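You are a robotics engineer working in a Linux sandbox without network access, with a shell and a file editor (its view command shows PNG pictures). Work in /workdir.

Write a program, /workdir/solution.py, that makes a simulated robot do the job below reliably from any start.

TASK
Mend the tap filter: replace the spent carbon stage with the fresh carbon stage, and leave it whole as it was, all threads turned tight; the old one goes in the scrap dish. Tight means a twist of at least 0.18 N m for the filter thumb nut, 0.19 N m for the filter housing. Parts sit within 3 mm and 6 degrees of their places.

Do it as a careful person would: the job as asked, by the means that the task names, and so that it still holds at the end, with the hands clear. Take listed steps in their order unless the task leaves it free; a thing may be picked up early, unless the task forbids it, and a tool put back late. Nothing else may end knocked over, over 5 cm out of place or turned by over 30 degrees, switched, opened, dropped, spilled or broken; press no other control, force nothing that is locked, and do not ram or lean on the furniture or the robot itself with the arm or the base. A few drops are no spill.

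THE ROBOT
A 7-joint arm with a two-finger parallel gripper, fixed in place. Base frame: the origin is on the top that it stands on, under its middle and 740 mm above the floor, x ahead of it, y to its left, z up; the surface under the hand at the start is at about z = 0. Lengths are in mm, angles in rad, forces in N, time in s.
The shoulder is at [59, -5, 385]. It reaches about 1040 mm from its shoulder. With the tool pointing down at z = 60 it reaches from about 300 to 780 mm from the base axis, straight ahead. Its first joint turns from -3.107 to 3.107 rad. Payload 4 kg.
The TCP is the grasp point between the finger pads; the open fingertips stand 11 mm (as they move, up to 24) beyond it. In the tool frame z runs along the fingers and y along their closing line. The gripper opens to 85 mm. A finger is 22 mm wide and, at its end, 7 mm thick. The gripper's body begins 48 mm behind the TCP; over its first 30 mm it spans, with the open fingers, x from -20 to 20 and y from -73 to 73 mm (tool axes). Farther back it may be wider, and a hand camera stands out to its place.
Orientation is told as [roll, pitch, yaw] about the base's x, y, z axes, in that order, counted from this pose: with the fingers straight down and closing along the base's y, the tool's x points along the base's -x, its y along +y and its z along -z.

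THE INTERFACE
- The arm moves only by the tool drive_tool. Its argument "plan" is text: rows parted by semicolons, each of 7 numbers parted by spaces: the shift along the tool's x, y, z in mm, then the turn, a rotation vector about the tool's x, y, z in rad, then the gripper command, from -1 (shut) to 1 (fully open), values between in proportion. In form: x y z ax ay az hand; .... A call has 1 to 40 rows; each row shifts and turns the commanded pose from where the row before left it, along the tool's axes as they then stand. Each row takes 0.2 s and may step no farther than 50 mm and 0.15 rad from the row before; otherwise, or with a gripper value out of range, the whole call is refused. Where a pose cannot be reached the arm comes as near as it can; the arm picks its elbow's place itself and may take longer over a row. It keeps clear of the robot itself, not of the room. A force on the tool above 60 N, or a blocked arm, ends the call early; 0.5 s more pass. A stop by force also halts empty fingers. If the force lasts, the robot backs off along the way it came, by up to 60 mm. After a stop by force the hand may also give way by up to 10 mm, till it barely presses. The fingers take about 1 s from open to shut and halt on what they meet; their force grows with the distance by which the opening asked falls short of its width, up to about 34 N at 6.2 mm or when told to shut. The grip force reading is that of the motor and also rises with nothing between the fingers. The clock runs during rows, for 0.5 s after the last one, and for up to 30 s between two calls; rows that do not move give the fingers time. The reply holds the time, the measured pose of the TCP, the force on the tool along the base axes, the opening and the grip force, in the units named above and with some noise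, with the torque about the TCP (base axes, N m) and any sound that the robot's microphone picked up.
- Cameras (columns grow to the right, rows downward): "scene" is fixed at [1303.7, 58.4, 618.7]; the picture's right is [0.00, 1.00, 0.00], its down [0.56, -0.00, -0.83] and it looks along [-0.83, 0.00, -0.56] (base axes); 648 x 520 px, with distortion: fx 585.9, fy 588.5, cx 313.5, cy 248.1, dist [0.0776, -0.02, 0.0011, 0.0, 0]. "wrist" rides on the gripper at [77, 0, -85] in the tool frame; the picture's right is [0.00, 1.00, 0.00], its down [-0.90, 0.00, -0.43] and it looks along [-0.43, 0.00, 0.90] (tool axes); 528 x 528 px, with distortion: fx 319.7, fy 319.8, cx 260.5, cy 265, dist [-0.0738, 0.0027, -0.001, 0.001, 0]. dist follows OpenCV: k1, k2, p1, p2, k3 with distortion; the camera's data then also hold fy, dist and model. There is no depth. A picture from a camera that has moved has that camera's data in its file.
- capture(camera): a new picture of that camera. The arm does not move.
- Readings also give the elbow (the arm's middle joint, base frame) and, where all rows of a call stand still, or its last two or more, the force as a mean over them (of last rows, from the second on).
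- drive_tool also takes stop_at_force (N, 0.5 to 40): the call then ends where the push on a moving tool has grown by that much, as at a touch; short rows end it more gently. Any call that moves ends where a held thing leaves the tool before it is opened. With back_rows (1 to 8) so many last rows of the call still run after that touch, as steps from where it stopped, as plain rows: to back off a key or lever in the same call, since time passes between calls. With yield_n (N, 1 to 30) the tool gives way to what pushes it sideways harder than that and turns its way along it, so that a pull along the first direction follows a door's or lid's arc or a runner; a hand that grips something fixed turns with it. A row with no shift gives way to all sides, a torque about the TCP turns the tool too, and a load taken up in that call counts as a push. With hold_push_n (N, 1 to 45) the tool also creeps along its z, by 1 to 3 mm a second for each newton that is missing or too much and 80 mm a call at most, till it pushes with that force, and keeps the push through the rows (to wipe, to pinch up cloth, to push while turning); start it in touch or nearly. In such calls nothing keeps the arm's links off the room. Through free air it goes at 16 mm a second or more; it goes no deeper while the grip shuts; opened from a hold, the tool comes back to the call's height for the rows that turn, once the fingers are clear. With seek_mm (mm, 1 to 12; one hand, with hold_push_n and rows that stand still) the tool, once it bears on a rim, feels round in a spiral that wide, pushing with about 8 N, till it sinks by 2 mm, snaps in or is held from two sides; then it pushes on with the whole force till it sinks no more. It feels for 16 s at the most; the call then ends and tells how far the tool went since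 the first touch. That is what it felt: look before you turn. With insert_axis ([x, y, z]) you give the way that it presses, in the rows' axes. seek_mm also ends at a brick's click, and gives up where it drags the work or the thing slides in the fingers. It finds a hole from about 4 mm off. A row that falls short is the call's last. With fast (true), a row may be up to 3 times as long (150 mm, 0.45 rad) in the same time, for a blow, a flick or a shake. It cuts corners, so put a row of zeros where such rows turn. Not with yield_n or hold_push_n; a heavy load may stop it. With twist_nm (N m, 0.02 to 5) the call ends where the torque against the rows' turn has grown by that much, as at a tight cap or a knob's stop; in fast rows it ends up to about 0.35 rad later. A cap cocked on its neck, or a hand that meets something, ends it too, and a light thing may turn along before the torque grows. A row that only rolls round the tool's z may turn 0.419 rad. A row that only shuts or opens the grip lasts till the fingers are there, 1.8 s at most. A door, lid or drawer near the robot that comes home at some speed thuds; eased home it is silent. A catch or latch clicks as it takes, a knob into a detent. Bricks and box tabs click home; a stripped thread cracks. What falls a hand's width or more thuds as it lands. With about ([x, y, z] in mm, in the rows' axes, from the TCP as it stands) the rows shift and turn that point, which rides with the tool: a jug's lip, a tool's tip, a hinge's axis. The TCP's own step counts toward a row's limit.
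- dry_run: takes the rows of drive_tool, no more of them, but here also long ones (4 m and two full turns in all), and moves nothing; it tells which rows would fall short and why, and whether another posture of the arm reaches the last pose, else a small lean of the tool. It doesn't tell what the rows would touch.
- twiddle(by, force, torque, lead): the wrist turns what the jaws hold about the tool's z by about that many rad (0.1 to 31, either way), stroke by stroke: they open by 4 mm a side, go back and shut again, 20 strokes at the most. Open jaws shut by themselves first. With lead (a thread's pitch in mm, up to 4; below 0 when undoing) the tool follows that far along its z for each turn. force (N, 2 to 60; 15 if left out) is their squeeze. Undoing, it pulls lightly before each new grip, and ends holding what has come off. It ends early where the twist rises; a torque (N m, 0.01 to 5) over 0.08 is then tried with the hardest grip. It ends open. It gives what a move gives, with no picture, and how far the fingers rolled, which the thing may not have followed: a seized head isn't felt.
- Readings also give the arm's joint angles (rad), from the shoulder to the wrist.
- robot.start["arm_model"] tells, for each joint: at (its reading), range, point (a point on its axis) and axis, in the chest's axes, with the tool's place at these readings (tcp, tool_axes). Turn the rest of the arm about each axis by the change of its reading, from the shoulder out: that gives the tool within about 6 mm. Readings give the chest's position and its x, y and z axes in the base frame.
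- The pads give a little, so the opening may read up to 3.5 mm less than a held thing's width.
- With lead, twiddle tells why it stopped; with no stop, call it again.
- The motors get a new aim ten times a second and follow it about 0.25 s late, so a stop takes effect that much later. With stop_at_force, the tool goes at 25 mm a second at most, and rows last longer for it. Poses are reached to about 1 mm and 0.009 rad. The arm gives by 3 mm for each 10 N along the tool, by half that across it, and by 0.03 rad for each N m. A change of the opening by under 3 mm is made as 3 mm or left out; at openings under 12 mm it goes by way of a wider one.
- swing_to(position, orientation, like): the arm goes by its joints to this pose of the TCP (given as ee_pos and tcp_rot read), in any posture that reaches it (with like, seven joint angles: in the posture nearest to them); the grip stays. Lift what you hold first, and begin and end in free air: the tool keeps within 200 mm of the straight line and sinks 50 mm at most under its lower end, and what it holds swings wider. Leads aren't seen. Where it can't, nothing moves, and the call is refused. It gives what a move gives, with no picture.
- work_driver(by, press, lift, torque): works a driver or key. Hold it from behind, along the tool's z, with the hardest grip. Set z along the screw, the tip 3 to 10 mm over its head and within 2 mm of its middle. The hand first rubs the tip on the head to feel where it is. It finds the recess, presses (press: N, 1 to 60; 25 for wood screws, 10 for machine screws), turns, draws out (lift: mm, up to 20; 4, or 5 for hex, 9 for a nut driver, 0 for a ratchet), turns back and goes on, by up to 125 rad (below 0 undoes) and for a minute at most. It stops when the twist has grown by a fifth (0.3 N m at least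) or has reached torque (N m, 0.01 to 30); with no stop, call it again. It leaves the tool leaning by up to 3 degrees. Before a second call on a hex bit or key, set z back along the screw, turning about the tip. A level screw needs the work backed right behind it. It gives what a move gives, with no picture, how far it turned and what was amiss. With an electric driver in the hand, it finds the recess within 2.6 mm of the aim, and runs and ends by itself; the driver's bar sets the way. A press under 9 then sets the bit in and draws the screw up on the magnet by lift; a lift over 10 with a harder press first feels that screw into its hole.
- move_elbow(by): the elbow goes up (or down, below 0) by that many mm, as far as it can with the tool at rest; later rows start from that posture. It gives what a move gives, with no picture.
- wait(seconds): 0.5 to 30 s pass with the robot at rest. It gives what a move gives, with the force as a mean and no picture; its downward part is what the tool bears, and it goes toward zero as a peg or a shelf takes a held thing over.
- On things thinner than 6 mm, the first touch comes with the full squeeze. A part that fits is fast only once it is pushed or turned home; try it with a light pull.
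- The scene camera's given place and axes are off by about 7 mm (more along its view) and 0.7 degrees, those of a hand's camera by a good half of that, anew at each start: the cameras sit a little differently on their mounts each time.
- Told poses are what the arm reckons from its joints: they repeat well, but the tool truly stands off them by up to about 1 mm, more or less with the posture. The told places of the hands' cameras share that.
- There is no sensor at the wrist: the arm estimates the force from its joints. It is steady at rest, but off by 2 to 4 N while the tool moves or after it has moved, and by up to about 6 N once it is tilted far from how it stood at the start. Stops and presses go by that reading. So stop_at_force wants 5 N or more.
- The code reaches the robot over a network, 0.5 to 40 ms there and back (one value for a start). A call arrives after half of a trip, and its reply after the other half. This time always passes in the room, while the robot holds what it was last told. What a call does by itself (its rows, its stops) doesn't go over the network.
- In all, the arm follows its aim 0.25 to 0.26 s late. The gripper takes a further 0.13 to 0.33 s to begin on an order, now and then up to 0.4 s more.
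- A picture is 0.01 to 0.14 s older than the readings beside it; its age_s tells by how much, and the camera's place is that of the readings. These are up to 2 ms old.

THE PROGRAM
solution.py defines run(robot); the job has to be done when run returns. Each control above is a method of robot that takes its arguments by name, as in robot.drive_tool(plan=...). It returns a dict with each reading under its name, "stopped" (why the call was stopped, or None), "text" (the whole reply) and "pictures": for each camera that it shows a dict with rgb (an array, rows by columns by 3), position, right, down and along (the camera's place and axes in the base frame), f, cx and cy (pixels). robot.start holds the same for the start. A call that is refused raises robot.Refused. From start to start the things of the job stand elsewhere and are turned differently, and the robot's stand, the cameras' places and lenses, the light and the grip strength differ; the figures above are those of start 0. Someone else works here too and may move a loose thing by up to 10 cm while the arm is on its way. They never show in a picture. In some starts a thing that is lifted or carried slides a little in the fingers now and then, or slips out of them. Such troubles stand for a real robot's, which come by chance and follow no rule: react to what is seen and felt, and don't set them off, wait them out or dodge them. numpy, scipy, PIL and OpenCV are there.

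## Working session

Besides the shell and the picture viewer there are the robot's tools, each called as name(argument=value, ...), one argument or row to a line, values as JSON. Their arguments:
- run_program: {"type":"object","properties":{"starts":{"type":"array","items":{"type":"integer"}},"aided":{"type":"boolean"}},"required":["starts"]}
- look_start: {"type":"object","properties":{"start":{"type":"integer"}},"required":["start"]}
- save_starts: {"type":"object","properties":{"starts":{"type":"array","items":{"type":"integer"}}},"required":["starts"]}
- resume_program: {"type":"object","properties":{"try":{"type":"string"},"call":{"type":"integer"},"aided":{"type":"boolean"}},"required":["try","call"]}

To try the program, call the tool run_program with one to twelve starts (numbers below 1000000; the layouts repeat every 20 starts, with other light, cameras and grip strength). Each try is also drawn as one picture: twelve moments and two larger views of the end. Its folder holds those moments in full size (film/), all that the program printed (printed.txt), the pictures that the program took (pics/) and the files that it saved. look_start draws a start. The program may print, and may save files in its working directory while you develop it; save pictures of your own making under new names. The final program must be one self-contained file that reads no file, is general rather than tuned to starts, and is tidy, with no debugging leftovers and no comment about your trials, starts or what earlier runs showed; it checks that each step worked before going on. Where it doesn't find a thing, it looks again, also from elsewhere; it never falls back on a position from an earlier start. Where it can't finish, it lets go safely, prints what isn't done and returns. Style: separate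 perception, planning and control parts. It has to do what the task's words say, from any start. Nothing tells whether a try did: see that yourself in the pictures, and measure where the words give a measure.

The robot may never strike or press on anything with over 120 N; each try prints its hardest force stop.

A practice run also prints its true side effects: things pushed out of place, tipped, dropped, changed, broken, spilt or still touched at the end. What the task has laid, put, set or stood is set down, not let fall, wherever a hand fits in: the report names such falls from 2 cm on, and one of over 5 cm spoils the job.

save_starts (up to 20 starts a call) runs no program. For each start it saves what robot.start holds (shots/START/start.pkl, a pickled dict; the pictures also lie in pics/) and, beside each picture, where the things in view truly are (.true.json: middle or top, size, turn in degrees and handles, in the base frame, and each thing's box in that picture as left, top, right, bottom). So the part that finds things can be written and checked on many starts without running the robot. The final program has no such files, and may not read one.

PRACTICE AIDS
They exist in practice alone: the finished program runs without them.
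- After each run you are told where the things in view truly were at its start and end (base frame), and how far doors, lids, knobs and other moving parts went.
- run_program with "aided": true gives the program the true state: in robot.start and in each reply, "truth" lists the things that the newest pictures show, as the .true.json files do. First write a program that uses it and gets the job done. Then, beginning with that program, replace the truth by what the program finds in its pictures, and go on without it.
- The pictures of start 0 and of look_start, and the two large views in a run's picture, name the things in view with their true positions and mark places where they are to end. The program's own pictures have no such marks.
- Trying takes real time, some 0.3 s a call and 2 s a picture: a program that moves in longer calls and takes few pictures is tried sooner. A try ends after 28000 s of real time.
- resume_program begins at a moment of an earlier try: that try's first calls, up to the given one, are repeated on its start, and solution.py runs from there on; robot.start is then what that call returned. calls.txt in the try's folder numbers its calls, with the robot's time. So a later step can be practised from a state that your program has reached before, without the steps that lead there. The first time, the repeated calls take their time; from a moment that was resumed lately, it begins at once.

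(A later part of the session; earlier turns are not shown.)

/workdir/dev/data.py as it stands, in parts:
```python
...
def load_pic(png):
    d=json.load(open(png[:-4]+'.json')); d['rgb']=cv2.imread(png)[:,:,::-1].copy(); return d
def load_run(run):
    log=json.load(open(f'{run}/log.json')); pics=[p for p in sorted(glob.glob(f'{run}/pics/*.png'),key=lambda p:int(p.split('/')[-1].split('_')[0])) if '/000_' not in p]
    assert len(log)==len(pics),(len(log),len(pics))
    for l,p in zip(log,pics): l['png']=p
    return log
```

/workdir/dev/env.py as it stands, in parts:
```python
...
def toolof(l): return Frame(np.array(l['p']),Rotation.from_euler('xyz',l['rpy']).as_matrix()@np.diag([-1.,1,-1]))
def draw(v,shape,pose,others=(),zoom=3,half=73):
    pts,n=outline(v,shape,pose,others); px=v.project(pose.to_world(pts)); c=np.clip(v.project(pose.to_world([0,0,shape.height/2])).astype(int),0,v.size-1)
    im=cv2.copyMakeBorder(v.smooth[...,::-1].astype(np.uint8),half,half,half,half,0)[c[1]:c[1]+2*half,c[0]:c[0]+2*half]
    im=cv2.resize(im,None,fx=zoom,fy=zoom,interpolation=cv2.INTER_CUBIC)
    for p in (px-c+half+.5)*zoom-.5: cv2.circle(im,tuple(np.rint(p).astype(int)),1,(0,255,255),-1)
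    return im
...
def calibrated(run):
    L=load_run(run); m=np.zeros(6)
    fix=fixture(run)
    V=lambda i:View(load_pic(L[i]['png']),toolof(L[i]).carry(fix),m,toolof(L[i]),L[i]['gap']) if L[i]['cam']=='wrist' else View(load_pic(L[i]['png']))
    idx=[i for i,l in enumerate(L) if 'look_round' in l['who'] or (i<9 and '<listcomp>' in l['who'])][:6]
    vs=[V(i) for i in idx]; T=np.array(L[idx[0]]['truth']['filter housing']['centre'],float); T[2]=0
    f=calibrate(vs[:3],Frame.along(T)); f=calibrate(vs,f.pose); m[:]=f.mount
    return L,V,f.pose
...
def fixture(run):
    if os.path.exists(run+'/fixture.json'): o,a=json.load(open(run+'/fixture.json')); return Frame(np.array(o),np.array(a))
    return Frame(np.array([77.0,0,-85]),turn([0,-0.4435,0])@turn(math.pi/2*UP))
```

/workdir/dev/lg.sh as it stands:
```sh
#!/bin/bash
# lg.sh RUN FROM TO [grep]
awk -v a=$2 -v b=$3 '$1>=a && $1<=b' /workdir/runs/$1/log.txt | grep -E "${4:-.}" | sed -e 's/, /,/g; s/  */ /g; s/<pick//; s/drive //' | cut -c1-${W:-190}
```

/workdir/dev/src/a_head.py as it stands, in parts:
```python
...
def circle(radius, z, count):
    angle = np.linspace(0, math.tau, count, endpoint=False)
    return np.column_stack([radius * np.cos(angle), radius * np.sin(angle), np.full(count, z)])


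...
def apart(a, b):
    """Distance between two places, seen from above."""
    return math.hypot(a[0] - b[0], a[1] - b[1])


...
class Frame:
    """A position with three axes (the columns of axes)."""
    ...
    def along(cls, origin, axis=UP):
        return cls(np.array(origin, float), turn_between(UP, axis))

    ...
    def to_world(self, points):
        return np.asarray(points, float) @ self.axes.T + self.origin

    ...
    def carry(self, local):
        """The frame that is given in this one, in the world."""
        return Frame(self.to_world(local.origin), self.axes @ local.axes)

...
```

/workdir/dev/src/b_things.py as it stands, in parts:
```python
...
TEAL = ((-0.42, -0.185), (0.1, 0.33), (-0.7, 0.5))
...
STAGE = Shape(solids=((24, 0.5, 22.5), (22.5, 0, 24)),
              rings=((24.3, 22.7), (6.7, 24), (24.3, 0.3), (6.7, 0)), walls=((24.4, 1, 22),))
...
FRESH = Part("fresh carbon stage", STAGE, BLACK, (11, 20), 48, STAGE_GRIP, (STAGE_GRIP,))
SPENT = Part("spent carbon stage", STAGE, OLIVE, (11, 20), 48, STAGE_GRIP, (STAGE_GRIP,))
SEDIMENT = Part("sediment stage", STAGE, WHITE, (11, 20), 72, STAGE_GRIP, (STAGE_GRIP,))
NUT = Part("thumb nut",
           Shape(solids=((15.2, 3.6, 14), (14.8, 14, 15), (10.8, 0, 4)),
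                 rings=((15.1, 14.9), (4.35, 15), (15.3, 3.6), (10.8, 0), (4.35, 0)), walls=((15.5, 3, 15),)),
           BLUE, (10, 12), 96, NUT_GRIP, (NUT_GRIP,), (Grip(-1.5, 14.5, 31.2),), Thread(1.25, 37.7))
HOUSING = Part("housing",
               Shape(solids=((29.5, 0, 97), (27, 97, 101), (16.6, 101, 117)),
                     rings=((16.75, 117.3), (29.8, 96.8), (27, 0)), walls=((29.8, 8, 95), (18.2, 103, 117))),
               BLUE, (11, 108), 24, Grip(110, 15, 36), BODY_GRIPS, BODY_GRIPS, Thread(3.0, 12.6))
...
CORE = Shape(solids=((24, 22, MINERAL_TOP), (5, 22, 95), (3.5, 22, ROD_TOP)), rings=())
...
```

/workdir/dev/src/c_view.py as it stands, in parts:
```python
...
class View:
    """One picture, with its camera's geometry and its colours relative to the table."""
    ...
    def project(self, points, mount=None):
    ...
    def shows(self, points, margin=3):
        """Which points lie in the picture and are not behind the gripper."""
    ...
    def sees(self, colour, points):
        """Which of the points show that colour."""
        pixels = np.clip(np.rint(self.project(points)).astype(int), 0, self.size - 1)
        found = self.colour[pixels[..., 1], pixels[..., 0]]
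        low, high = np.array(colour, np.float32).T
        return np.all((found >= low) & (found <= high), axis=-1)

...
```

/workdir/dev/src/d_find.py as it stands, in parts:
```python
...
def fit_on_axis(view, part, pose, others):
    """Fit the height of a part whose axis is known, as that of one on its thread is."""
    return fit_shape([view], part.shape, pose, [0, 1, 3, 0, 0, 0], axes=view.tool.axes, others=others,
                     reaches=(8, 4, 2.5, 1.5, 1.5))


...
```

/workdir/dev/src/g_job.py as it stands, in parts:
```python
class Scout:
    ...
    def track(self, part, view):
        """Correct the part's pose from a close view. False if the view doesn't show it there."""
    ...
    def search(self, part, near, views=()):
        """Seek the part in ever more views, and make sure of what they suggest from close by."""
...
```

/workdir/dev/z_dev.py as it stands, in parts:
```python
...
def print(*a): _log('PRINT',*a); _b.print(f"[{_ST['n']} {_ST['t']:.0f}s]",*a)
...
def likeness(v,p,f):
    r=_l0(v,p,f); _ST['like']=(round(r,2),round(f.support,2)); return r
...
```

run_program(
  starts=[200,202,205,207,208,210,213,215,216,219],
  aided=true,
)

```text
start 200: the program ran to its end; ended at 856 s after 489 calls; force stops 0; side effects: none; picture: runs/029_start200/film.png
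truly, at the start (base frame, mm): filter foot middle [514.0, 173.0, 62.0], turned -48.0 degrees; mineral stage middle [495.0, 161.0, 36.0], turned -48.0 degrees; fresh carbon stage middle [672.0, -2.0, 12.0], turned -101.0 degrees; sediment stage middle [495.0, 161.0, 84.0], turned -48.0 degrees; filter thumb nut middle [495.0, 161.0, 103.0], turned -48.0 degrees; filter housing middle [495.0, 161.0, 83.0], turned -48.0 degrees; spent carbon stage middle [495.0, 161.0, 60.0], turned -48.0 degrees; filter scrap top [758.0, 174.0, 5.0], turned -36.0 degrees; scrap dish middle [758.0, 174.0, 13.0], turned -36.0 degrees
truly, at the end (base frame, mm): filter foot middle [514.0, 171.0, 62.0], turned -49.0 degrees; mineral stage middle [495.0, 159.0, 36.0], turned -49.0 degrees; fresh carbon stage middle [494.0, 159.0, 60.0], turned 154.0 degrees; sediment stage middle [494.0, 159.0, 84.0], turned -49.0 degrees; filter thumb nut middle [495.0, 159.0, 103.0], turned -20.0 degrees; filter housing middle [495.0, 159.0, 83.0], turned -4.0 degrees; spent carbon stage middle [759.0, 172.0, 17.0], turned -30.0 degrees; filter scrap top [758.0, 174.0, 5.0], turned -36.0 degrees; leaflet middle [577.0, 444.0, 133.0], turned 9.0 degrees; scrap dish middle [758.0, 174.0, 13.0], turned -36.0 degrees
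[489 856s] The filter is mended.

start 202: the program ran to its end; ended at 829 s after 464 calls; force stops 0; side effects: none; picture: runs/029_start202/film.png
truly, at the start (base frame, mm): filter foot middle [407.0, 296.0, 62.0], turned 4.0 degrees; mineral stage middle [405.0, 273.0, 36.0], turned 4.0 degrees; fresh carbon stage middle [473.0, 443.0, 12.0], turned -124.0 degrees; sediment stage middle [405.0, 273.0, 84.0], turned 4.0 degrees; filter thumb nut middle [405.0, 273.0, 103.0], turned 4.0 degrees; filter housing middle [405.0, 273.0, 83.0], turned 4.0 degrees; spent carbon stage middle [405.0, 273.0, 60.0], turned 4.0 degrees; filter scrap top [654.0, 443.0, 5.0], turned 19.0 degrees; leaflet middle [324.0, 640.0, 133.0], turned 64.0 degrees; scrap dish middle [654.0, 443.0, 13.0], turned 19.0 degrees
truly, at the end (base frame, mm): filter foot middle [407.0, 295.0, 62.0], turned 3.0 degrees; mineral stage middle [405.0, 272.0, 36.0], turned 3.0 degrees; fresh carbon stage middle [406.0, 272.0, 60.0], turned 115.0 degrees; sediment stage middle [406.0, 272.0, 84.0], turned 18.0 degrees; filter thumb nut middle [405.0, 272.0, 103.0], turned 142.0 degrees; filter housing middle [405.0, 272.0, 83.0], turned 64.0 degrees; spent carbon stage middle [657.0, 445.0, 17.0], turned 35.0 degrees; filter scrap top [654.0, 443.0, 5.0], turned 19.0 degrees; scrap dish middle [654.0, 443.0, 13.0], turned 19.0 degrees; leaflet middle [324.0, 640.0, 133.0], turned 64.0 degrees
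[464 829s] The filter is mended.

start 205: the program ran to its end; ended at 856 s after 480 calls; force stops 0; side effects: none; picture: runs/029_start205/film.png
truly, at the start (base frame, mm): filter foot middle [416.0, 183.0, 62.0], turned -175.0 degrees; mineral stage middle [417.0, 205.0, 36.0], turned -175.0 degrees; fresh carbon stage middle [268.0, 337.0, 12.0], turned 63.0 degrees; sediment stage middle [417.0, 205.0, 84.0], turned -175.0 degrees; filter thumb nut middle [417.0, 205.0, 103.0], turned -175.0 degrees; filter housing middle [417.0, 205.0, 83.0], turned -175.0 degrees; spent carbon stage middle [417.0, 205.0, 60.0], turned -175.0 degrees; filter scrap top [189.0, 194.0, 5.0], turned -180.0 degrees; scrap dish middle [189.0, 194.0, 13.0], turned -180.0 degrees
truly, at the end (base frame, mm): filter foot middle [415.0, 183.0, 62.0], turned -175.0 degrees; mineral stage middle [417.0, 206.0, 36.0], turned -175.0 degrees; fresh carbon stage middle [417.0, 207.0, 60.0], turned 93.0 degrees; sediment stage middle [417.0, 206.0, 84.0], turned -124.0 degrees; filter housing middle [417.0, 206.0, 83.0], turned -124.0 degrees; spent carbon stage middle [188.0, 192.0, 17.0], turned 167.0 degrees; filter scrap top [189.0, 194.0, 5.0], turned -180.0 degrees; leaflet middle [381.0, -86.0, 133.0], turned -168.0 degrees; scrap dish middle [189.0, 194.0, 13.0], turned -180.0 degrees
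[480 856s] The filter is mended.

start 207: the program ran to its end; ended at 851 s after 483 calls; force stops 0; side effects: none; picture: runs/029_start207/film.png
truly, at the start (base frame, mm): filter foot middle [624.0, -163.0, 62.0], turned 150.0 degrees; mineral stage middle [639.0, -145.0, 36.0], turned 150.0 degrees; fresh carbon stage middle [372.0, -364.0, 12.0], turned 68.0 degrees; sediment stage middle [639.0, -145.0, 84.0], turned 150.0 degrees; filter thumb nut middle [639.0, -145.0, 103.0], turned 150.0 degrees; filter housing middle [639.0, -145.0, 83.0], turned 150.0 degrees; spent carbon stage middle [639.0, -145.0, 60.0], turned 150.0 degrees; filter scrap top [328.0, -212.0, 5.0], turned -25.0 degrees; scrap dish middle [328.0, -212.0, 13.0], turned -25.0 degrees; leaflet middle [232.0, -485.0, 133.0], turned 135.0 degrees
truly, at the end (base frame, mm): filter foot middle [625.0, -163.0, 62.0], turned 150.0 degrees; mineral stage middle [639.0, -145.0, 36.0], turned 150.0 degrees; fresh carbon stage middle [640.0, -145.0, 60.0], turned -176.0 degrees; sediment stage middle [640.0, -145.0, 84.0], turned -127.0 degrees; filter housing middle [639.0, -145.0, 83.0], turned -151.0 degrees; spent carbon stage middle [328.0, -212.0, 17.0], turned 135.0 degrees; filter scrap top [328.0, -212.0, 5.0], turned -25.0 degrees; scrap dish middle [328.0, -212.0, 13.0], turned -25.0 degrees
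[483 851s] The filter is mended.

start 208: the program ran to its end; ended at 951 s after 544 calls; force stops 0; side effects: none; picture: runs/029_start208/film.png
truly, at the start (base frame, mm): filter foot middle [667.0, -273.0, 62.0], turned 63.0 degrees; mineral stage middle [686.0, -286.0, 36.0], turned 63.0 degrees; fresh carbon stage middle [505.0, -162.0, 12.0], turned -39.0 degrees; sediment stage middle [686.0, -286.0, 84.0], turned 63.0 degrees; filter thumb nut middle [686.0, -286.0, 103.0], turned 63.0 degrees; filter housing middle [686.0, -286.0, 83.0], turned 63.0 degrees; spent carbon stage middle [686.0, -286.0, 60.0], turned 63.0 degrees; filter scrap top [495.0, -17.0, 5.0], turned -145.0 degrees; scrap dish middle [495.0, -17.0, 13.0], turned -145.0 degrees
truly, at the end (base frame, mm): filter foot middle [667.0, -273.0, 62.0], turned 63.0 degrees; mineral stage middle [685.0, -286.0, 36.0], turned 63.0 degrees; fresh carbon stage middle [686.0, -286.0, 60.0], turned 36.0 degrees; sediment stage middle [686.0, -286.0, 84.0], turned 62.0 degrees; filter thumb nut middle [685.0, -286.0, 103.0], turned 67.0 degrees; filter housing middle [685.0, -286.0, 83.0], turned 156.0 degrees; spent carbon stage middle [502.0, -16.0, 17.0], turned -28.0 degrees; filter scrap top [495.0, -17.0, 5.0], turned -145.0 degrees
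[306 450s] Spent carbon stage: it met something above the dish's floor.
[353 517s] Fresh carbon stage: the hand met something on its way down.
[544 951s] The filter is mended.

start 210: the program ran to its end; ended at 844 s after 472 calls; force stops 0; side effects: none; picture: runs/029_start210/film.png
truly, at the start (base frame, mm): filter foot middle [386.0, 299.0, 62.0], turned 60.0 degrees; mineral stage middle [404.0, 284.0, 36.0], turned 60.0 degrees; fresh carbon stage middle [459.0, 447.0, 12.0], turned 91.0 degrees; sediment stage middle [404.0, 284.0, 84.0], turned 60.0 degrees; filter thumb nut middle [404.0, 284.0, 103.0], turned 60.0 degrees; filter housing middle [404.0, 284.0, 83.0], turned 60.0 degrees; spent carbon stage middle [404.0, 284.0, 60.0], turned 60.0 degrees; filter scrap top [606.0, 580.0, 5.0], turned 82.0 degrees
truly, at the end (base frame, mm): filter foot middle [388.0, 298.0, 62.0], turned 58.0 degrees; mineral stage middle [405.0, 283.0, 36.0], turned 58.0 degrees; fresh carbon stage middle [406.0, 284.0, 60.0], turned 31.0 degrees; sediment stage middle [405.0, 283.0, 84.0], turned 14.0 degrees; filter thumb nut middle [405.0, 283.0, 103.0], turned -159.0 degrees; filter housing middle [405.0, 283.0, 83.0], turned 105.0 degrees; spent carbon stage middle [605.0, 581.0, 17.0], turned 80.0 degrees; filter scrap top [606.0, 580.0, 5.0], turned 82.0 degrees
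[472 844s] The filter is mended.

start 213: the program ran to its end; ended at 2191 s after 1527 calls; force stops 0; side effects: none; picture: runs/029_start213/film.png
truly, at the start (base frame, mm): filter foot middle [356.0, 336.0, 62.0], turned 86.0 degrees; mineral stage middle [378.0, 331.0, 36.0], turned 86.0 degrees; fresh carbon stage middle [548.0, 445.0, 12.0], turned -3.0 degrees; sediment stage middle [378.0, 331.0, 84.0], turned 86.0 degrees; filter housing middle [378.0, 331.0, 83.0], turned 86.0 degrees; spent carbon stage middle [378.0, 331.0, 60.0], turned 86.0 degrees; filter scrap top [531.0, 613.0, 5.0], turned 11.0 degrees; scrap dish middle [531.0, 613.0, 13.0], turned 11.0 degrees
truly, at the end (base frame, mm): filter foot middle [356.0, 335.0, 62.0], turned 87.0 degrees; mineral stage middle [378.0, 331.0, 36.0], turned 88.0 degrees; fresh carbon stage middle [379.0, 331.0, 60.0], turned -48.0 degrees; sediment stage middle [379.0, 331.0, 84.0], turned -180.0 degrees; filter thumb nut middle [428.0, 472.0, 8.0], turned 178.0 degrees; filter housing middle [543.0, 320.0, 59.0], turned 97.0 degrees; spent carbon stage middle [531.0, 611.0, 17.0], turned -136.0 degrees; filter scrap top [532.0, 620.0, 5.0], turned 8.0 degrees; scrap dish middle [532.0, 620.0, 13.0], turned 8.0 degrees; leaflet middle [309.0, 763.0, 133.0], turned 28.0 degrees
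[86 124s] Housing: stopped in row 10: the held thing left the tool; the commanded pose is now the measured one.
[411 575s] Spent carbon stage: the dish keeps being moved.
[551 748s] Spent carbon stage: the dish keeps being moved.
[679 909s] Spent carbon stage: the dish keeps being moved.
[775 1030s] Spent carbon stage: stopped in row 14: the held thing left the tool; the commanded pose is now the measured one.
[839 1141s] Spent carbon stage: there is no free place to set it down.
[1061 1475s] Thumb nut: the fingers find no way to it.
[1138 1593s] Thumb nut: the fingers find no way to it.
[1215 1714s] Thumb nut: the fingers find no way to it.
[1292 1834s] Thumb nut: the fingers find no way to it.
[1369 1956s] Thumb nut: the fingers find no way to it.
[1446 2070s] Thumb nut: the fingers find no way to it.
[1523 2184s] Thumb nut: the fingers find no way to it.
[1525 2190s] Stopped: too many mishaps with the thumb nut.
[1525 2190s] Not done: screw the thumb nut tight; screw the housing tight; take the hand away.

start 215: the program ran to its end; ended at 870 s after 493 calls; force stops 0; side effects: none; picture: runs/029_start215/film.png
truly, at the start (base frame, mm): filter foot middle [112.0, -569.0, 62.0], turned 89.0 degrees; mineral stage middle [135.0, -573.0, 36.0], turned 89.0 degrees; fresh carbon stage middle [250.0, -332.0, 12.0], turned 8.0 degrees; sediment stage middle [135.0, -573.0, 84.0], turned 89.0 degrees; filter thumb nut middle [135.0, -573.0, 103.0], turned 89.0 degrees; filter housing middle [135.0, -573.0, 83.0], turned 89.0 degrees; spent carbon stage middle [135.0, -573.0, 60.0], turned 89.0 degrees; filter scrap top [47.0, -247.0, 5.0], turned 81.0 degrees; leaflet middle [-165.0, -509.0, 133.0], turned 83.0 degrees; scrap dish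 middle [47.0, -247.0, 13.0], turned 81.0 degrees
truly, at the end (base frame, mm): filter foot middle [111.0, -571.0, 62.0], turned 90.0 degrees; mineral stage middle [134.0, -575.0, 36.0], turned 90.0 degrees; fresh carbon stage middle [134.0, -575.0, 60.0], turned 53.0 degrees; sediment stage middle [134.0, -575.0, 84.0], turned 135.0 degrees; filter thumb nut middle [134.0, -575.0, 103.0], turned -137.0 degrees; filter housing middle [134.0, -575.0, 83.0], turned 132.0 degrees; spent carbon stage middle [48.0, -251.0, 17.0], turned 60.0 degrees; filter scrap top [47.0, -247.0, 5.0], turned 81.0 degrees; leaflet middle [-165.0, -509.0, 133.0], turned 83.0 degrees
[493 870s] The filter is mended.

start 216: the program ran to its end; ended at 932 s after 549 calls; force stops 0; side effects: none; picture: runs/029_start216/film.png
truly, at the start (base frame, mm): filter foot middle [669.0, -253.0, 62.0], turned -119.0 degrees; mineral stage middle [651.0, -239.0, 36.0], turned -119.0 degrees; fresh carbon stage middle [509.0, -148.0, 12.0], turned 100.0 degrees; sediment stage middle [651.0, -239.0, 84.0], turned -119.0 degrees; filter thumb nut middle [651.0, -239.0, 103.0], turned -119.0 degrees; filter housing middle [651.0, -239.0, 83.0], turned -119.0 degrees; spent carbon stage middle [651.0, -239.0, 60.0], turned -119.0 degrees; filter scrap top [321.0, -233.0, 5.0], turned 170.0 degrees; leaflet middle [386.0, -544.0, 133.0], turned -159.0 degrees; scrap dish middle [321.0, -233.0, 13.0], turned 170.0 degrees
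truly, at the end (base frame, mm): filter foot middle [669.0, -253.0, 62.0], turned -118.0 degrees; mineral stage middle [651.0, -239.0, 36.0], turned -118.0 degrees; fresh carbon stage middle [651.0, -239.0, 60.0], turned 6.0 degrees; sediment stage middle [651.0, -240.0, 84.0], turned 166.0 degrees; filter thumb nut middle [651.0, -239.0, 103.0], turned -68.0 degrees; filter housing middle [651.0, -239.0, 83.0], turned 45.0 degrees; spent carbon stage middle [320.0, -236.0, 17.0], turned -178.0 degrees; filter scrap top [321.0, -233.0, 5.0], turned 170.0 degrees
[220 317s] Thumb nut: it is not seen on its thread.
[251 358s] Thumb nut: it is not seen on its thread.
[549 932s] The filter is mended.

start 219: the program ran to its end; ended at 873 s after 499 calls; force stops 0; side effects: none; picture: runs/029_start219/film.png
truly, at the start (base frame, mm): filter foot middle [525.0, -354.0, 62.0], turned 106.0 degrees; mineral stage middle [547.0, -351.0, 36.0], turned 106.0 degrees; fresh carbon stage middle [434.0, -225.0, 12.0], turned 12.0 degrees; sediment stage middle [547.0, -351.0, 84.0], turned 106.0 degrees; filter thumb nut middle [547.0, -351.0, 103.0], turned 106.0 degrees; filter housing middle [547.0, -351.0, 83.0], turned 106.0 degrees; spent carbon stage middle [547.0, -351.0, 60.0], turned 106.0 degrees; filter scrap top [564.0, -38.0, 5.0], turned 171.0 degrees; leaflet middle [229.0, -409.0, 133.0], turned 132.0 degrees
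truly, at the end (base frame, mm): filter foot middle [528.0, -355.0, 62.0], turned 110.0 degrees; mineral stage middle [551.0, -350.0, 36.0], turned 110.0 degrees; fresh carbon stage middle [551.0, -351.0, 60.0], turned 58.0 degrees; sediment stage middle [551.0, -350.0, 84.0], turned 126.0 degrees; filter thumb nut middle [551.0, -350.0, 103.0], turned 169.0 degrees; filter housing middle [551.0, -350.0, 83.0], turned 166.0 degrees; spent carbon stage middle [564.0, -37.0, 17.0], turned 154.0 degrees; filter scrap top [564.0, -38.0, 5.0], turned 171.0 degrees; leaflet middle [229.0, -409.0, 133.0], turned 132.0 degrees; scrap dish middle [564.0, -38.0, 13.0], turned 171.0 degrees
[499 873s] The filter is mended.
```

```bash
cd /workdir; W=220 dev/lg.sh 029_start213 270 330 'find_dish|PIC|PRINT|carry_over|travel' | head -24; W=220 dev/lg.sh 029_start213 980 1030 'confirm |plan_grip|track |PRINT' | head; echo; W=220 dev/lg.sh 029_start208 295 372 'lower_onto|fit_held|PRINT|track |plan_grip|find_dish|take' | head -40
```

```text
 272 388.8 PIC 38 from_hand<release<put_aside
 274 391.4 move<travel<hover_over p [428.3,472.2,161.3] r [0.0,0.002,-1.572] F [-0.7,-0.2,1.3] tq 0.07 g 66.7 j [-0.5,0.4] 
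 275 394.1 move<travel<hover_over p [377.8,332.3,160.3] r [0.005,0.003,-2.88] F [1.3,0.7,1.5] tq -0.09 g 66.7 j [-0.1,-0.7] 
 277 395.1 PIC 39 from_hand<hover_over<take
 281 399.5 PIC 40 from_hand<take
 285 403.5 PIC 41 from_hand<shut_fingers<take
 287 409.3 move<travel<carry_over p [243.1,412.2,68.3] r [0.0,0.004,-1.044] F [0.1,0.6,1.5] tq -0.01 g 47.9 j [-0.5,0.3] 
 289 410.3 PIC 42 from_hand<check_hold<carry_over
 296 419.2 PIC 43 from_hand<release<put_aside
 298 421.6 move<travel<hover_over p [243.9,412.1,161.8] r [0.003,0.002,-1.047] F [0.5,1.0,0.2] tq -0.1 g 66.7 j [-0.6,0.4] 
 299 425.7 move<travel<hover_over p [378.1,330.9,160.2] r [0.0,0.004,-3.138] F [-0.2,0.3,1.3] tq 0.07 g 66.7 j [-0.0,-0.8] 
 301 426.8 PIC 44 from_hand<hover_over<take
 305 431.6 PIC 45 from_hand<take
 309 435.6 PIC 46 from_hand<shut_fingers<take
 311 444.0 move<travel<carry_over p [529.9,609.5,130.0] r [0.077,0.19,-1.834] F [0.2,0.0,1.9] tq -0.08 g 46.9 j [-0.4,0.3] 
 313 445.0 PIC 47 from_hand<check_hold<carry_over
 314 449.5 move<travel<carry_over p [328.9,491.8,69.8] r [-0.002,0.0,-1.834] F [0.8,0.7,1.2] tq -0.01 g 46.9 j [-0.3,-0.1] 
 316 450.5 PIC 48 from_hand<check_hold<carry_over
 323 459.3 PIC 49 from_hand<release<put_aside
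 324 460.5 move<travel<look_down_on p [328.0,491.7,163.1] r [-0.002,0.003,-1.834] F [-0.6,0.9,1.4] tq -0.09 g 60.7 j [-0.4,-0.0] 
 325 464.2 move<travel<look_down_on p [531.2,610.9,311.7] r [0.075,0.293,-1.979] F [1.0,0.8,0.7] tq -0.11 g 60.7 j [-0.3,0.2] 
 327 465.2 PIC 50 from_hand<look_down_on<lookouts
 327 465.2 find_dish [532.0,612.0,0.0]
 328 466.9 move<travel<look_down_on p [531.8,611.9,230.4] r [0.054,0.218,-1.984] F [1.1,0.9,0.7] tq -0.05 g 60.7 j [-0.3,0.2] 
 984 1361.7 track sediment stage True (0.93,0.93) [378.8,331.6,72.0] ax [0.0,0.0,1.0] T [379.0,331.0,84.0] tilt 0 yaw -180.0
 984 1361.7 plan_grip None
1000 1382.4 confirm thumb nut True (0.66,0.66) mid [428.6,472.5,7.5] tilt 0 T [428.0,472.0,8.0] tilt 0 yaw 178.0
1000 1382.4 plan_grip None
1016 1406.4 confirm thumb nut True (0.64,0.64) mid [428.6,472.4,7.5] tilt 0 T [428.0,472.0,8.0] tilt 0 yaw 178.0
1016 1406.4 plan_grip None

 295 431.1 wait rest<from_hand<take p [686.1,-285.7,73.5] r [-0.002,0.002,2.616] F [-0.4,0.0,1.4] tq 0.19 g 66.7 j [0.2,-0.0] 
 296 431.1 PIC 42 from_hand<take
 297 433.4 set_fingers<shut_fingers<take p [686.1,-285.8,73.7] r [0.0,0.002,2.616] F [-0.4,0.0,1.3] tq 0.2 g 46.7 j [0.2,-0.0] 
 300 435.4 PIC 43 from_hand<shut_fingers<take
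 300 435.4 take [-0.8,0.7,25.7] ax [0.002,-0.0,-1.0]
 304 445.6 fit_held spent carbon stage slid=True 0.92 [3.6,-0.1,23.5] ax [-0.332,-0.0,-0.943] was [-0.8,0.7,25.7] T [497.0,-17.0,111.0] tilt 21 yaw 15.0 TH [0.1,-0.1,25.4]
 306 450.3 feel<lower_onto<put_in_dish p [496.9,-21.8,49.5] r [-0.009,-0.332,1.833] F [-1.9,1.0,3.4] tq -0.12 g 46.4 j [0.1,-0.6] {'stop_at_force': 7.0} stopped in row 8: the force on the tool changed by as much as was a
 306 450.3 lower_onto False goal [496.0,-16.0,5.0] at [496.1,-17.6,26.1]
 306 450.3 PRINT Spent carbon stage: it met something above the dish's floor.
 311 460.3 fit_held spent carbon stage slid=False 0.88 [3.6,-0.1,23.5] ax [-0.332,-0.0,-0.943] was [3.6,-0.1,23.5] T [581.0,-395.0,52.0] tilt 1 yaw -45.0 TH [3.4,-0.2,24.1]
 313 462.8 feel<lower_onto<put_aside p [577.3,-398.8,34.3] r [0.002,-0.339,0.784] F [-0.1,1.1,1.1] tq 0.16 g 46.4 j [0.3,-1.1] {'stop_at_force': 7.0}
 314 465.1 feel<lower_onto<put_aside p [577.7,-399.0,24.4] r [-0.002,-0.344,0.787] F [-1.2,1.2,1.5] tq -0.03 g 46.4 j [0.3,-1.1] {'stop_at_force': 6.0} stopped in row 9: the force on the tool changed by as much as was as
 314 465.1 lower_onto True goal [580.0,-396.0,0.0] at [581.0,-395.9,1.1]
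 318 468.7 track spent carbon stage True (0.92,0.92) [580.4,-395.6,0.0] ax [0.0,0.0,1.0] T [580.0,-396.0,12.0] tilt 0 yaw -45.0
 318 468.7 plan_grip spent carbon stage lean [0.0,0.0,0.0] roll -0.9 h 14
 319 470.1 set_fingers<hover_over<take p [577.4,-398.3,74.0] r [0.005,-0.337,0.786] F [-0.4,1.5,-1.1] tq -0.24 g 66.4 j [0.3,-1.2] 
 324 476.0 PIC 47 from_hand<hover_over<take
 324 476.0 track spent carbon stage True (0.79,0.79) [580.2,-395.9,0.0] ax [0.0,0.0,1.0] T [580.0,-396.0,12.0] tilt 0 yaw -45.0
 325 476.8 move<hover_over<take p [580.0,-395.8,76.4] r [0.002,0.003,1.571] F [0.0,1.3,1.4] tq 0.14 g 66.4 j [0.4,-0.7] 
 326 479.5 feel<take p [580.4,-395.4,24.5] r [-0.004,-0.008,1.571] F [0.7,0.4,1.1] tq 0.02 g 66.4 j [0.3,-0.7] {'stop_at_force': 9.0}
 327 480.5 wait rest<from_hand<take p [580.3,-395.6,24.8] r [-0.004,-0.007,1.571] F [0.7,0.3,1.3] tq 0.03 g 66.4 j [0.3,-0.7] 
 328 480.5 PIC 48 from_hand<take
 329 482.6 set_fingers<shut_fingers<take p [580.2,-395.5,24.9] r [-0.004,-0.007,1.571] F [0.6,0.3,1.4] tq 0.04 g 48.1 j [0.3,-0.7] 
 332 484.6 PIC 49 from_hand<shut_fingers<take
 332 484.6 take [0.3,-0.0,24.9] ax [-0.007,-0.004,-1.0]
 336 495.0 fit_held spent carbon stage slid=True 0.37 [-0.5,0.3,31.8] ax [-0.007,-0.004,-1.0] was [0.3,-0.0,24.9] T [497.0,-14.0,111.0] tilt 28 yaw -27.0 TH [-1.2,-0.3,25.1]
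 338 499.6 feel<lower_onto<put_in_dish p [496.4,-15.7,41.4] r [-0.007,-0.005,1.834] F [0.1,0.9,1.7] tq 0.11 g 48.1 j [0.2,-0.8] {'stop_at_force': 7.0}
 339 500.9 feel<lower_onto<put_in_dish p [496.6,-15.8,39.3] r [-0.007,-0.005,1.834] F [0.4,0.8,2.7] tq 0.18 g 48.1 j [0.2,-0.8] {'stop_at_force': 6.0} stopped in row 4: the force on the tool changed by as much as was ask
 341 501.9 PIC 51 from_hand<check_hold<lower_onto
 341 501.9 fit_held spent carbon stage slid=True 0.50 [-1.1,0.2,33.1] ax [-0.021,-0.004,-1.0] was [0.3,-0.0,24.9] T [496.0,-14.0,26.0] tilt 28 yaw -27.0 TH [-1.7,0.3,25.3]
 341 501.9 lower_onto True goal [496.0,-16.0,5.0] at [496.3,-14.4,6.2]
 345 506.9 track spent carbon stage True (0.36,0.36) [497.0,-15.6,5.0] ax [0.0,0.0,1.0] T [502.0,-16.0,17.0] tilt 0 yaw -28.0
 345 506.9 plan_grip fresh carbon stage lean [0.0,0.0,0.0] roll -1.5 h 14
 346 508.2 set_fingers<hover_over<take p [496.4,-15.3,88.6] r [-0.007,-0.005,1.834] F [0.8,1.2,-1.2] tq -0.17 g 66.7 j [0.3,-0.9] 
 351 513.1 PIC 53 from_hand<hover_over<take
 351 513.1 track fresh carbon stage True (0.96,0.96) [504.7,-161.4,0.0] ax [0.0,0.0,1.0] T [505.0,-162.0,12.0] tilt 0 yaw -39.0
 352 513.9 move<hover_over<take p [504.4,-161.2,75.7] r [0.002,0.003,1.309] F [-0.9,1.2,1.5] tq 0.01 g 66.7 j [0.4,-1.0] 
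 353 516.6 feel<take p [505.5,-161.8,33.5] r [-0.004,-0.002,1.309] F [-0.1,0.5,1.8] tq 0.1 g 66.7 j [0.3,-1.0] {'stop_at_force': 9.0} stopped in row 10: the force on the tool changed by as much as was asked; the commande
 353 516.6 PRINT Fresh carbon stage: the hand met something on its way down.
 355 520.6 plan_grip fresh carbon stage lean [0.0,0.0,0.0] roll -1.5 h 14
```

View /workdir/runs/029_start213/map.png

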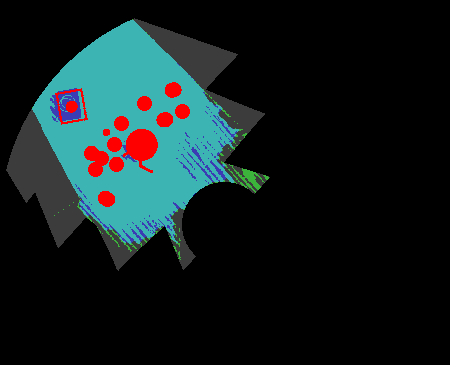

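```bash
cd /workdir && W=200 dev/lg.sh 029_start216 205 255 'track|PRINT|strain|PIC' | head -24; W=200 dev/lg.sh 029_start213 775 845 'fit_held|PRINT|lower_onto |take ' | head -14; cat > dev/t39.py <<'E'
import sys; sys.path.insert(0,'dev')
from env import *
L,V,foot=calibrated('runs/029_start213')
ims=[]
for i in (47,50):
    v=V(i); im=load_pic(L[i]['png'])['rgb'][...,::-1].copy(); pts=circle(45,15,40)+[532,612,0]; px=v.project(pts)
    for p,s,t in zip(px,v.shows(pts),v.sees(TEAL,pts)):
        if s: cv2.circle(im,tuple(p.astype(int)),2,(0,255,0) if t else (0,0,255),-1)
    q=np.clip(px[v.shows(pts)].astype(int),0,527); print(i,np.percentile(v.colour[q[:,1],q[:,0]],[10,50,90],axis=0).round(2).tolist()); ims.append(im)
cv2.imwrite('dev/o.png',np.hstack(ims))
E
python3 dev/t39.py
```

```text
 205 293.5 strain<unscrew p [650.7,-239.6,124.2] r [-0.003,-0.003,-1.834] F [0.1,-0.4,-6.9] tq 0.13 g 31.8 j [-0.3,1.5] 
 205 293.5 strain 8.5 True pull 8.0 idle [-1.05,-0.04]
 209 300.3 PIC 30 from_hand<regrip<unscrew
 209 300.3 track_foot 0.78 [650.8,-239.0,0.0] T [651.0,-239.0,36.0] -118.0
 209 300.3 track thumb nut True (0.38,0.57) [651.2,-239.3,100.4] ax [0.0,0.0,1.0] T [651.0,-239.0,108.0] tilt 0 yaw 90.0
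 213 304.9 strain<unscrew p [650.6,-239.2,123.4] r [0.0,0.0,1.051] F [1.3,0.8,-3.7] tq -0.06 g 30.7 j [0.5,-1.4] 
 213 304.9 strain 5.5 True pull 4.7 idle [-1.03,-0.04]
 215 309.5 strain<unscrew p [650.7,-239.5,124.0] r [-0.002,-0.003,-1.829] F [-1.1,-0.3,-5.7] tq -0.1 g 30.7 j [-0.3,1.5] 
 216 310.4 strain<unscrew p [650.7,-239.5,124.0] r [-0.002,-0.003,-1.829] F [0.0,-0.7,-7.8] tq -0.09 g 30.7 j [-0.3,1.5] 
 216 310.4 strain 8.5 True pull 8.8 idle [-1.03,-0.04]
 220 316.7 PIC 31 from_hand<regrip<unscrew
 220 316.7 track_foot 0.76 [651.1,-238.8,0.0] T [651.0,-239.0,36.0] -118.0
 220 316.7 track thumb nut False (0.3,0.5) [651.1,-238.8,99.0] ax [0.0,0.0,1.0] T [651.0,-239.0,109.0] tilt 0 yaw -75.0
 220 316.7 PRINT Thumb nut: it is not seen on its thread.
 226 324.4 PIC 32 from_hand<hover_over<take
 226 324.4 track_foot 0.89 [650.7,-239.3,0.0] T [651.0,-239.0,36.0] -118.0
 226 324.4 track thumb nut True (0.64,0.64) [650.8,-239.2,101.0] ax [0.0,0.0,1.0] T [651.0,-239.0,109.0] tilt 0 yaw -75.0
 230 328.8 PIC 33 from_hand<take
 234 332.3 PIC 34 from_hand<shut_fingers<take
 235 333.3 strain<unscrew p [650.7,-239.5,125.4] r [0.0,0.001,2.351] F [-0.4,-1.0,-2.2] tq -0.06 g 30.7 j [0.2,-0.3] 
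 236 334.2 strain<unscrew p [650.7,-239.5,125.4] r [0.0,0.001,2.351] F [0.2,-1.4,-5.1] tq -0.07 g 30.7 j [0.2,-0.3] 
 236 334.2 strain 5.5 True pull 6.3 idle [-1.17,-0.05]
 238 337.6 strain<unscrew p [650.7,-239.1,126.0] r [0.002,0.0,-1.829] F [1.8,0.8,-6.6] tq 0.06 g 30.7 j [-0.3,1.5] 
 238 337.6 strain 8.5 True pull 7.8 idle [-1.17,-0.05]
 775 1030.2 PRINT Spent carbon stage: stopped in row 14: the held thing left the tool; the commanded pose is now the measured one.
 794 1061.9 set_fingers<hover_over<take p [451.8,575.8,214.0] r [-0.002,-0.002,2.115] F [0.7,1.5,0.1] tq -0.07 g 66.7 j [0.1,-2.0] 
 799 1069.0 move<hover_over<take p [445.7,575.5,83.4] r [0.208,0.3,-2.412] F [0.3,1.4,0.8] tq 0.03 g 66.7 j [-0.0,-0.7] 
 801 1073.6 set_fingers<shut_fingers<take p [447.7,577.7,38.1] r [0.215,0.309,-2.41] F [-0.4,0.4,7.6] tq -0.11 g 49.2 j [0.0,-0.8] 
 804 1075.6 take [-13.2,-0.9,26.8] ax [0.618,-0.001,-0.786]
 808 1081.4 fit_held spent carbon stage slid=True 0.47 [-23.3,-1.0,40.1] ax [0.618,-0.001,-0.786] was [-13.2,-0.9,26.8] T [324.0,492.0,57.0] tilt 54 yaw 115.0 TH [-11.1,-0.0,23.8]
 811 1087.2 lower_onto False goal [324.0,492.0,0.0] at [324.6,492.4,-5.4]
 815 1095.6 fit_held spent carbon stage slid=False 0.51 [-23.3,-1.0,40.1] ax [0.618,-0.001,-0.786] was [-23.3,-1.0,40.1] T [511.0,169.0,73.0] tilt 54 yaw 85.0 TH [-11.6,0.5,24.1]
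 818 1101.3 lower_onto False goal [512.0,168.0,0.0] at [512.3,168.1,-6.3]
 822 1110.4 fit_held spent carbon stage slid=True 0.51 [-24.1,-0.2,41.0] ax [0.618,-0.001,-0.786] was [-23.3,-1.0,40.1] T [280.0,516.0,73.0] tilt 53 yaw 130.0 TH [-11.8,0.1,24.3]
 825 1116.2 lower_onto False goal [280.0,516.0,0.0] at [280.7,516.0,-6.6]
 829 1122.4 fit_held spent carbon stage slid=True 0.53 [-26.5,-0.1,37.9] ax [0.761,-0.001,-0.649] was [-24.1,-0.2,41.0] T [353.0,542.0,82.0] tilt 28 yaw -146.0 TH [-7.9,-0.2,26.1]
 832 1128.7 lower_onto False goal [345.0,531.7,9.9] at [345.6,531.5,4.3]
 836 1136.6 fit_held spent carbon stage slid=False 0.57 [-26.5,-0.1,37.9] ax [0.761,-0.001,-0.649] was [-26.5,-0.1,37.9] T [462.0,414.0,74.0] tilt 65 yaw 90.0 TH [-13.6,-0.2,22.6]
47 [[-0.27, -0.12, -0.95], [-0.24, 0.19, -0.23], [0.05, 0.2, 0.06]]
50 [[-0.3, 0.19, -0.5], [-0.27, 0.2, -0.25], [-0.2, 0.25, -0.06]]
```

View /workdir/dev/o.png

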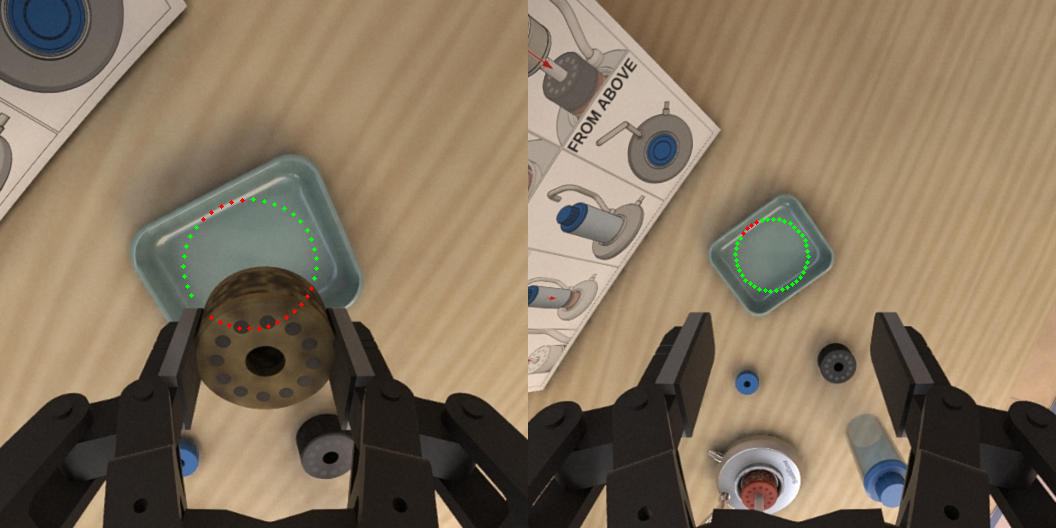

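```bash
cd /workdir && cat dev/t24.py; cat > dev/t40.py <<'E'
import sys; sys.path.insert(0,'dev')
from env import *
L,V,foot=calibrated('runs/029_start216')
ims=[]
for i,z in ((29,99.6),(30,100.4),(31,101.2),(32,101.2)):
    v=V(i); pose=Frame.along([650.9,-239.2,z]); others=[(CORE,foot),(STAGE,Frame.along([651,-239,72]))]
    f=fit_on_axis(v,NUT,pose,others); pts=f.pose.to_world(circle(10,12,24)); q=v.project(pts).astype(int)
    print(i,L[i]['who'],f.pose.origin,round(f.support,2),round(likeness(v,NUT,f),2),np.percentile(v.colour[q[:,1],q[:,0]],[10,50,90],axis=0).round(2).tolist())
    ims.append(draw(v,NUT.shape,f.pose,others,zoom=2,half=75))
cv2.imwrite('dev/o.png',np.hstack(ims))
E
python3 dev/t40.py
```

```text
from dev.env import *
import re,sys
P={p.name:p for p in (HOUSING,NUT,FRESH,SPENT,SEDIMENT)}
rows=[]
for run in sys.argv[1:]:
    L=load_run(run); m=np.array(json.load(open(run+'/mount.json'))); fix=fixture(run); pic=None; take=None
    for line in open(run+'/log.txt'):
        w=line.split()
        if len(w)>3 and w[2]=='PIC': pic=int(w[3])
        g=re.search(r'fit_held (.*?) slid.*was (\[.*?\]).*tilt (\d+).*TH (\[.*?\])',line)
        if g:
            l=L[pic]; t=toolof(l)
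            if t.axis[2]>-0.99: continue
            v=View(load_pic(l['png']),t.carry(fix),m,t,l['gap']); part=P[g[1]]
            hold=Frame(np.array(json.loads(g[2])),t.axes.T); th=np.array(json.loads(g[4]))
            f=fit_held(v,part,hold); rows.append((run[5:],w[0],part.name,f.support,f.pose.origin-hold.origin,f.pose.origin-th,t.carry(f.pose).tilt))
for name in P:
    R=[r for r in rows if r[2]==name]; e=np.array([r[5] for r in R]); s=np.array([r[3] for r in R])
    print(name,len(R),'err mean',e.mean(0),'sd',e.std(0),'support',np.percentile(s,[0,10,50]))
    for r in R:
        if np.abs(r[5]).max()>2 or r[3]<0.6 or r[6]>0.01: print('    ',r[0],r[1],round(r[3],2),'moved',r[4],'err',r[5],round(r[6],2))
print('unchanged hold vs refit, where nothing slid')
for name in P:
    R=[r for r in rows if r[2]==name and np.linalg.norm(r[5]-r[4])<3]; a=np.array([r[5]-r[4] for r in R]); b=np.array([r[5] for r in R])
    print(name,len(R),a.mean(0),a.std(0),'|',b.mean(0),b.std(0))
29 from_hand<regrip<unscrew [ 651.15 -239.34   99.58] 0.6 0.39 [[-0.41, 0.46, -0.39], [-0.33, 0.5, -0.36], [-0.28, 0.56, -0.29]]
30 from_hand<regrip<unscrew [ 651.2  -239.37  100.48] 0.57 0.38 [[-0.42, 0.46, -0.39], [-0.33, 0.5, -0.36], [-0.28, 0.55, -0.29]]
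31 from_hand<regrip<unscrew [ 651.05 -239.29  101.5 ] 0.55 0.36 [[-0.4, 0.46, -0.38], [-0.32, 0.49, -0.36], [-0.28, 0.55, -0.28]]
32 from_hand<hover_over<take [ 650.88 -239.22  101.16] 0.65 0.65 [[-0.78, 0.67, -0.58], [-0.75, 0.68, -0.56], [-0.74, 0.69, -0.55]]
```

View /workdir/dev/o.png

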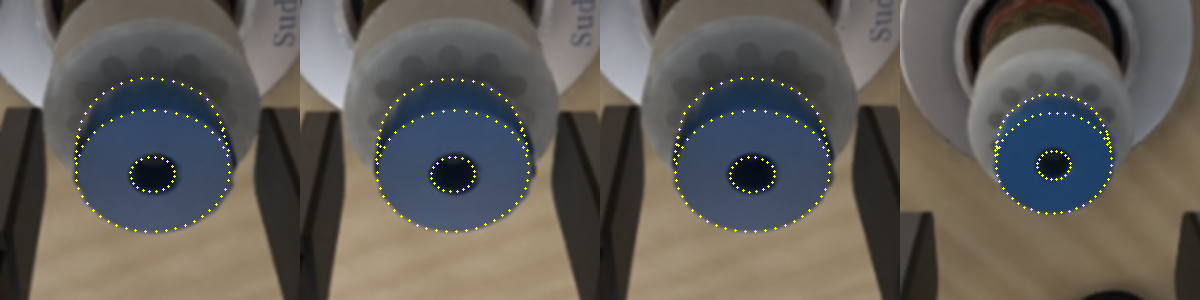

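```bash
cd /workdir && cat > dev/t41.py <<'E'
import sys,re; sys.path.insert(0,'dev')
from env import *
from collections import defaultdict
P={p.name:p for p in (HOUSING,NUT,FRESH,SPENT,SEDIMENT)}
R=defaultdict(list)
for run in sorted(sum([glob.glob(f'runs/{a}_*') for a in sys.argv[1:]],[])):
    L=load_run(run); m=np.array(json.load(open(run+'/mount.json'))); fix=fixture(run); pic=None; last={}
    for line in open(run+'/log.txt'):
        w=line.split()
        if len(w)>3 and w[2]=='PIC': pic=int(w[3])
        g=re.search(r' track (.*?) (True|False) \((.*?), (.*?)\) (\[.*?\]) ax (\[.*?\]) T (\[.*?\]) tilt (\d+)',line)
        if not g or int(g[8])>3: continue
        o=np.array(json.loads(g[5])); T=np.array(json.loads(g[7]))
        if apart(o,T)>4: continue
        l=L[pic]; who=l['who'].split('<')[1]; key=(g[1],who); last[key]=last.get(key,0)+1
        if last[key]>2 and last[key]%4: continue
        t=toolof(l); v=View(load_pic(l['png']),t.carry(fix),m,t,l['gap']); part=P[g[1]]
        pts=circle(*part.patch,24)+o; pts=pts[v.shows(pts)]
        if len(pts)<6: c=np.full(3,np.nan)
        else: q=v.project(pts).round().astype(int); c=np.median(v.colour[q[:,1],q[:,0]],axis=0)
        R[key].append((float(g[3]),float(g[4]),*c))
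pickle.dump(dict(R),open('dev/track.pkl','wb'))
for k in sorted(R):
    a=np.array(R[k]); f=lambda j:'/'.join(f'{x:.2f}' for x in np.nanpercentile(a[:,j],[0,5,50,95,100] if j>1 else [0,5,50]))
    print(k[0][:8],k[1][:7],len(a),'like',f(0),'sup',f(1),'| rg',f(2),'bg',f(3),'L',f(4))
E
python3 dev/t41.py 022 029 017 016
```

```text
fresh ca hover_o 32 like 0.91/0.94/0.97 sup 0.91/0.94/0.97 | rg -0.18/-0.17/-0.14/-0.11/-0.09 bg 0.23/0.23/0.25/0.29/0.30 L -1.19/-1.16/-1.02/-0.91/-0.86
fresh ca release 31 like 0.80/0.81/0.86 sup 0.80/0.81/0.86 | rg -0.19/-0.18/-0.16/-0.14/-0.13 bg 0.24/0.25/0.27/0.29/0.29 L -1.25/-1.11/-0.97/-0.88/-0.86
housing hover_o 60 like 0.71/0.77/0.83 sup 0.71/0.77/0.83 | rg -0.76/-0.75/-0.65/-0.56/-0.55 bg 0.57/0.60/0.64/0.68/0.68 L -0.57/-0.55/-0.46/-0.33/-0.31
housing regrip 93 like 0.67/0.71/0.79 sup 0.67/0.71/0.79 | rg -0.70/-0.68/-0.58/-0.44/-0.37 bg 0.54/0.57/0.62/0.67/0.68 L -0.78/-0.77/-0.65/-0.48/-0.37
housing release 57 like 0.74/0.78/0.83 sup 0.74/0.78/0.83 | rg -0.74/-0.73/-0.65/-0.57/-0.55 bg 0.58/0.60/0.65/0.67/0.68 L -0.56/-0.55/-0.46/-0.36/-0.33
sediment hover_o 59 like 0.71/0.81/0.91 sup 0.71/0.81/0.91 | rg -0.14/-0.14/-0.12/-0.11/-0.10 bg 0.19/0.19/0.21/0.22/0.23 L 0.17/0.18/0.24/0.28/0.32
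sediment release 59 like 0.76/0.80/0.92 sup 0.76/0.80/0.92 | rg -0.14/-0.14/-0.12/-0.11/-0.10 bg 0.18/0.19/0.20/0.22/0.23 L 0.11/0.16/0.23/0.29/0.32
spent ca hover_o 36 like 0.66/0.68/0.74 sup 0.66/0.68/0.74 | rg 0.02/0.02/0.04/0.06/0.06 bg -0.16/-0.15/-0.12/-0.11/-0.11 L -0.65/-0.59/-0.54/-0.47/-0.43
spent ca release 33 like 0.85/0.87/0.94 sup 0.85/0.87/0.94 | rg 0.02/0.03/0.05/0.06/0.07 bg -0.16/-0.16/-0.15/-0.13/-0.13 L -0.58/-0.56/-0.50/-0.45/-0.43
thumb nu hover_o 60 like 0.57/0.61/0.71 sup 0.57/0.61/0.71 | rg -0.77/-0.75/-0.63/-0.57/-0.55 bg 0.58/0.60/0.64/0.68/0.68 L -0.56/-0.54/-0.45/-0.32/-0.31
thumb nu look_do 1 like 0.78/0.78/0.78 sup 0.78/0.78/0.78 | rg -0.64/-0.64/-0.64/-0.64/-0.64 bg 0.64/0.64/0.64/0.64/0.64 L -0.38/-0.38/-0.38/-0.38/-0.38
thumb nu regrip 155 like 0.30/0.50/0.61 sup 0.49/0.51/0.61 | rg -0.67/-0.63/-0.56/-0.43/-0.32 bg 0.49/0.55/0.61/0.65/0.66 L -0.80/-0.78/-0.66/-0.47/-0.35
thumb nu release 57 like 0.59/0.61/0.71 sup 0.59/0.61/0.71 | rg -0.75/-0.74/-0.63/-0.55/-0.53 bg 0.57/0.59/0.63/0.67/0.68 L -0.55/-0.54/-0.44/-0.34/-0.30
```

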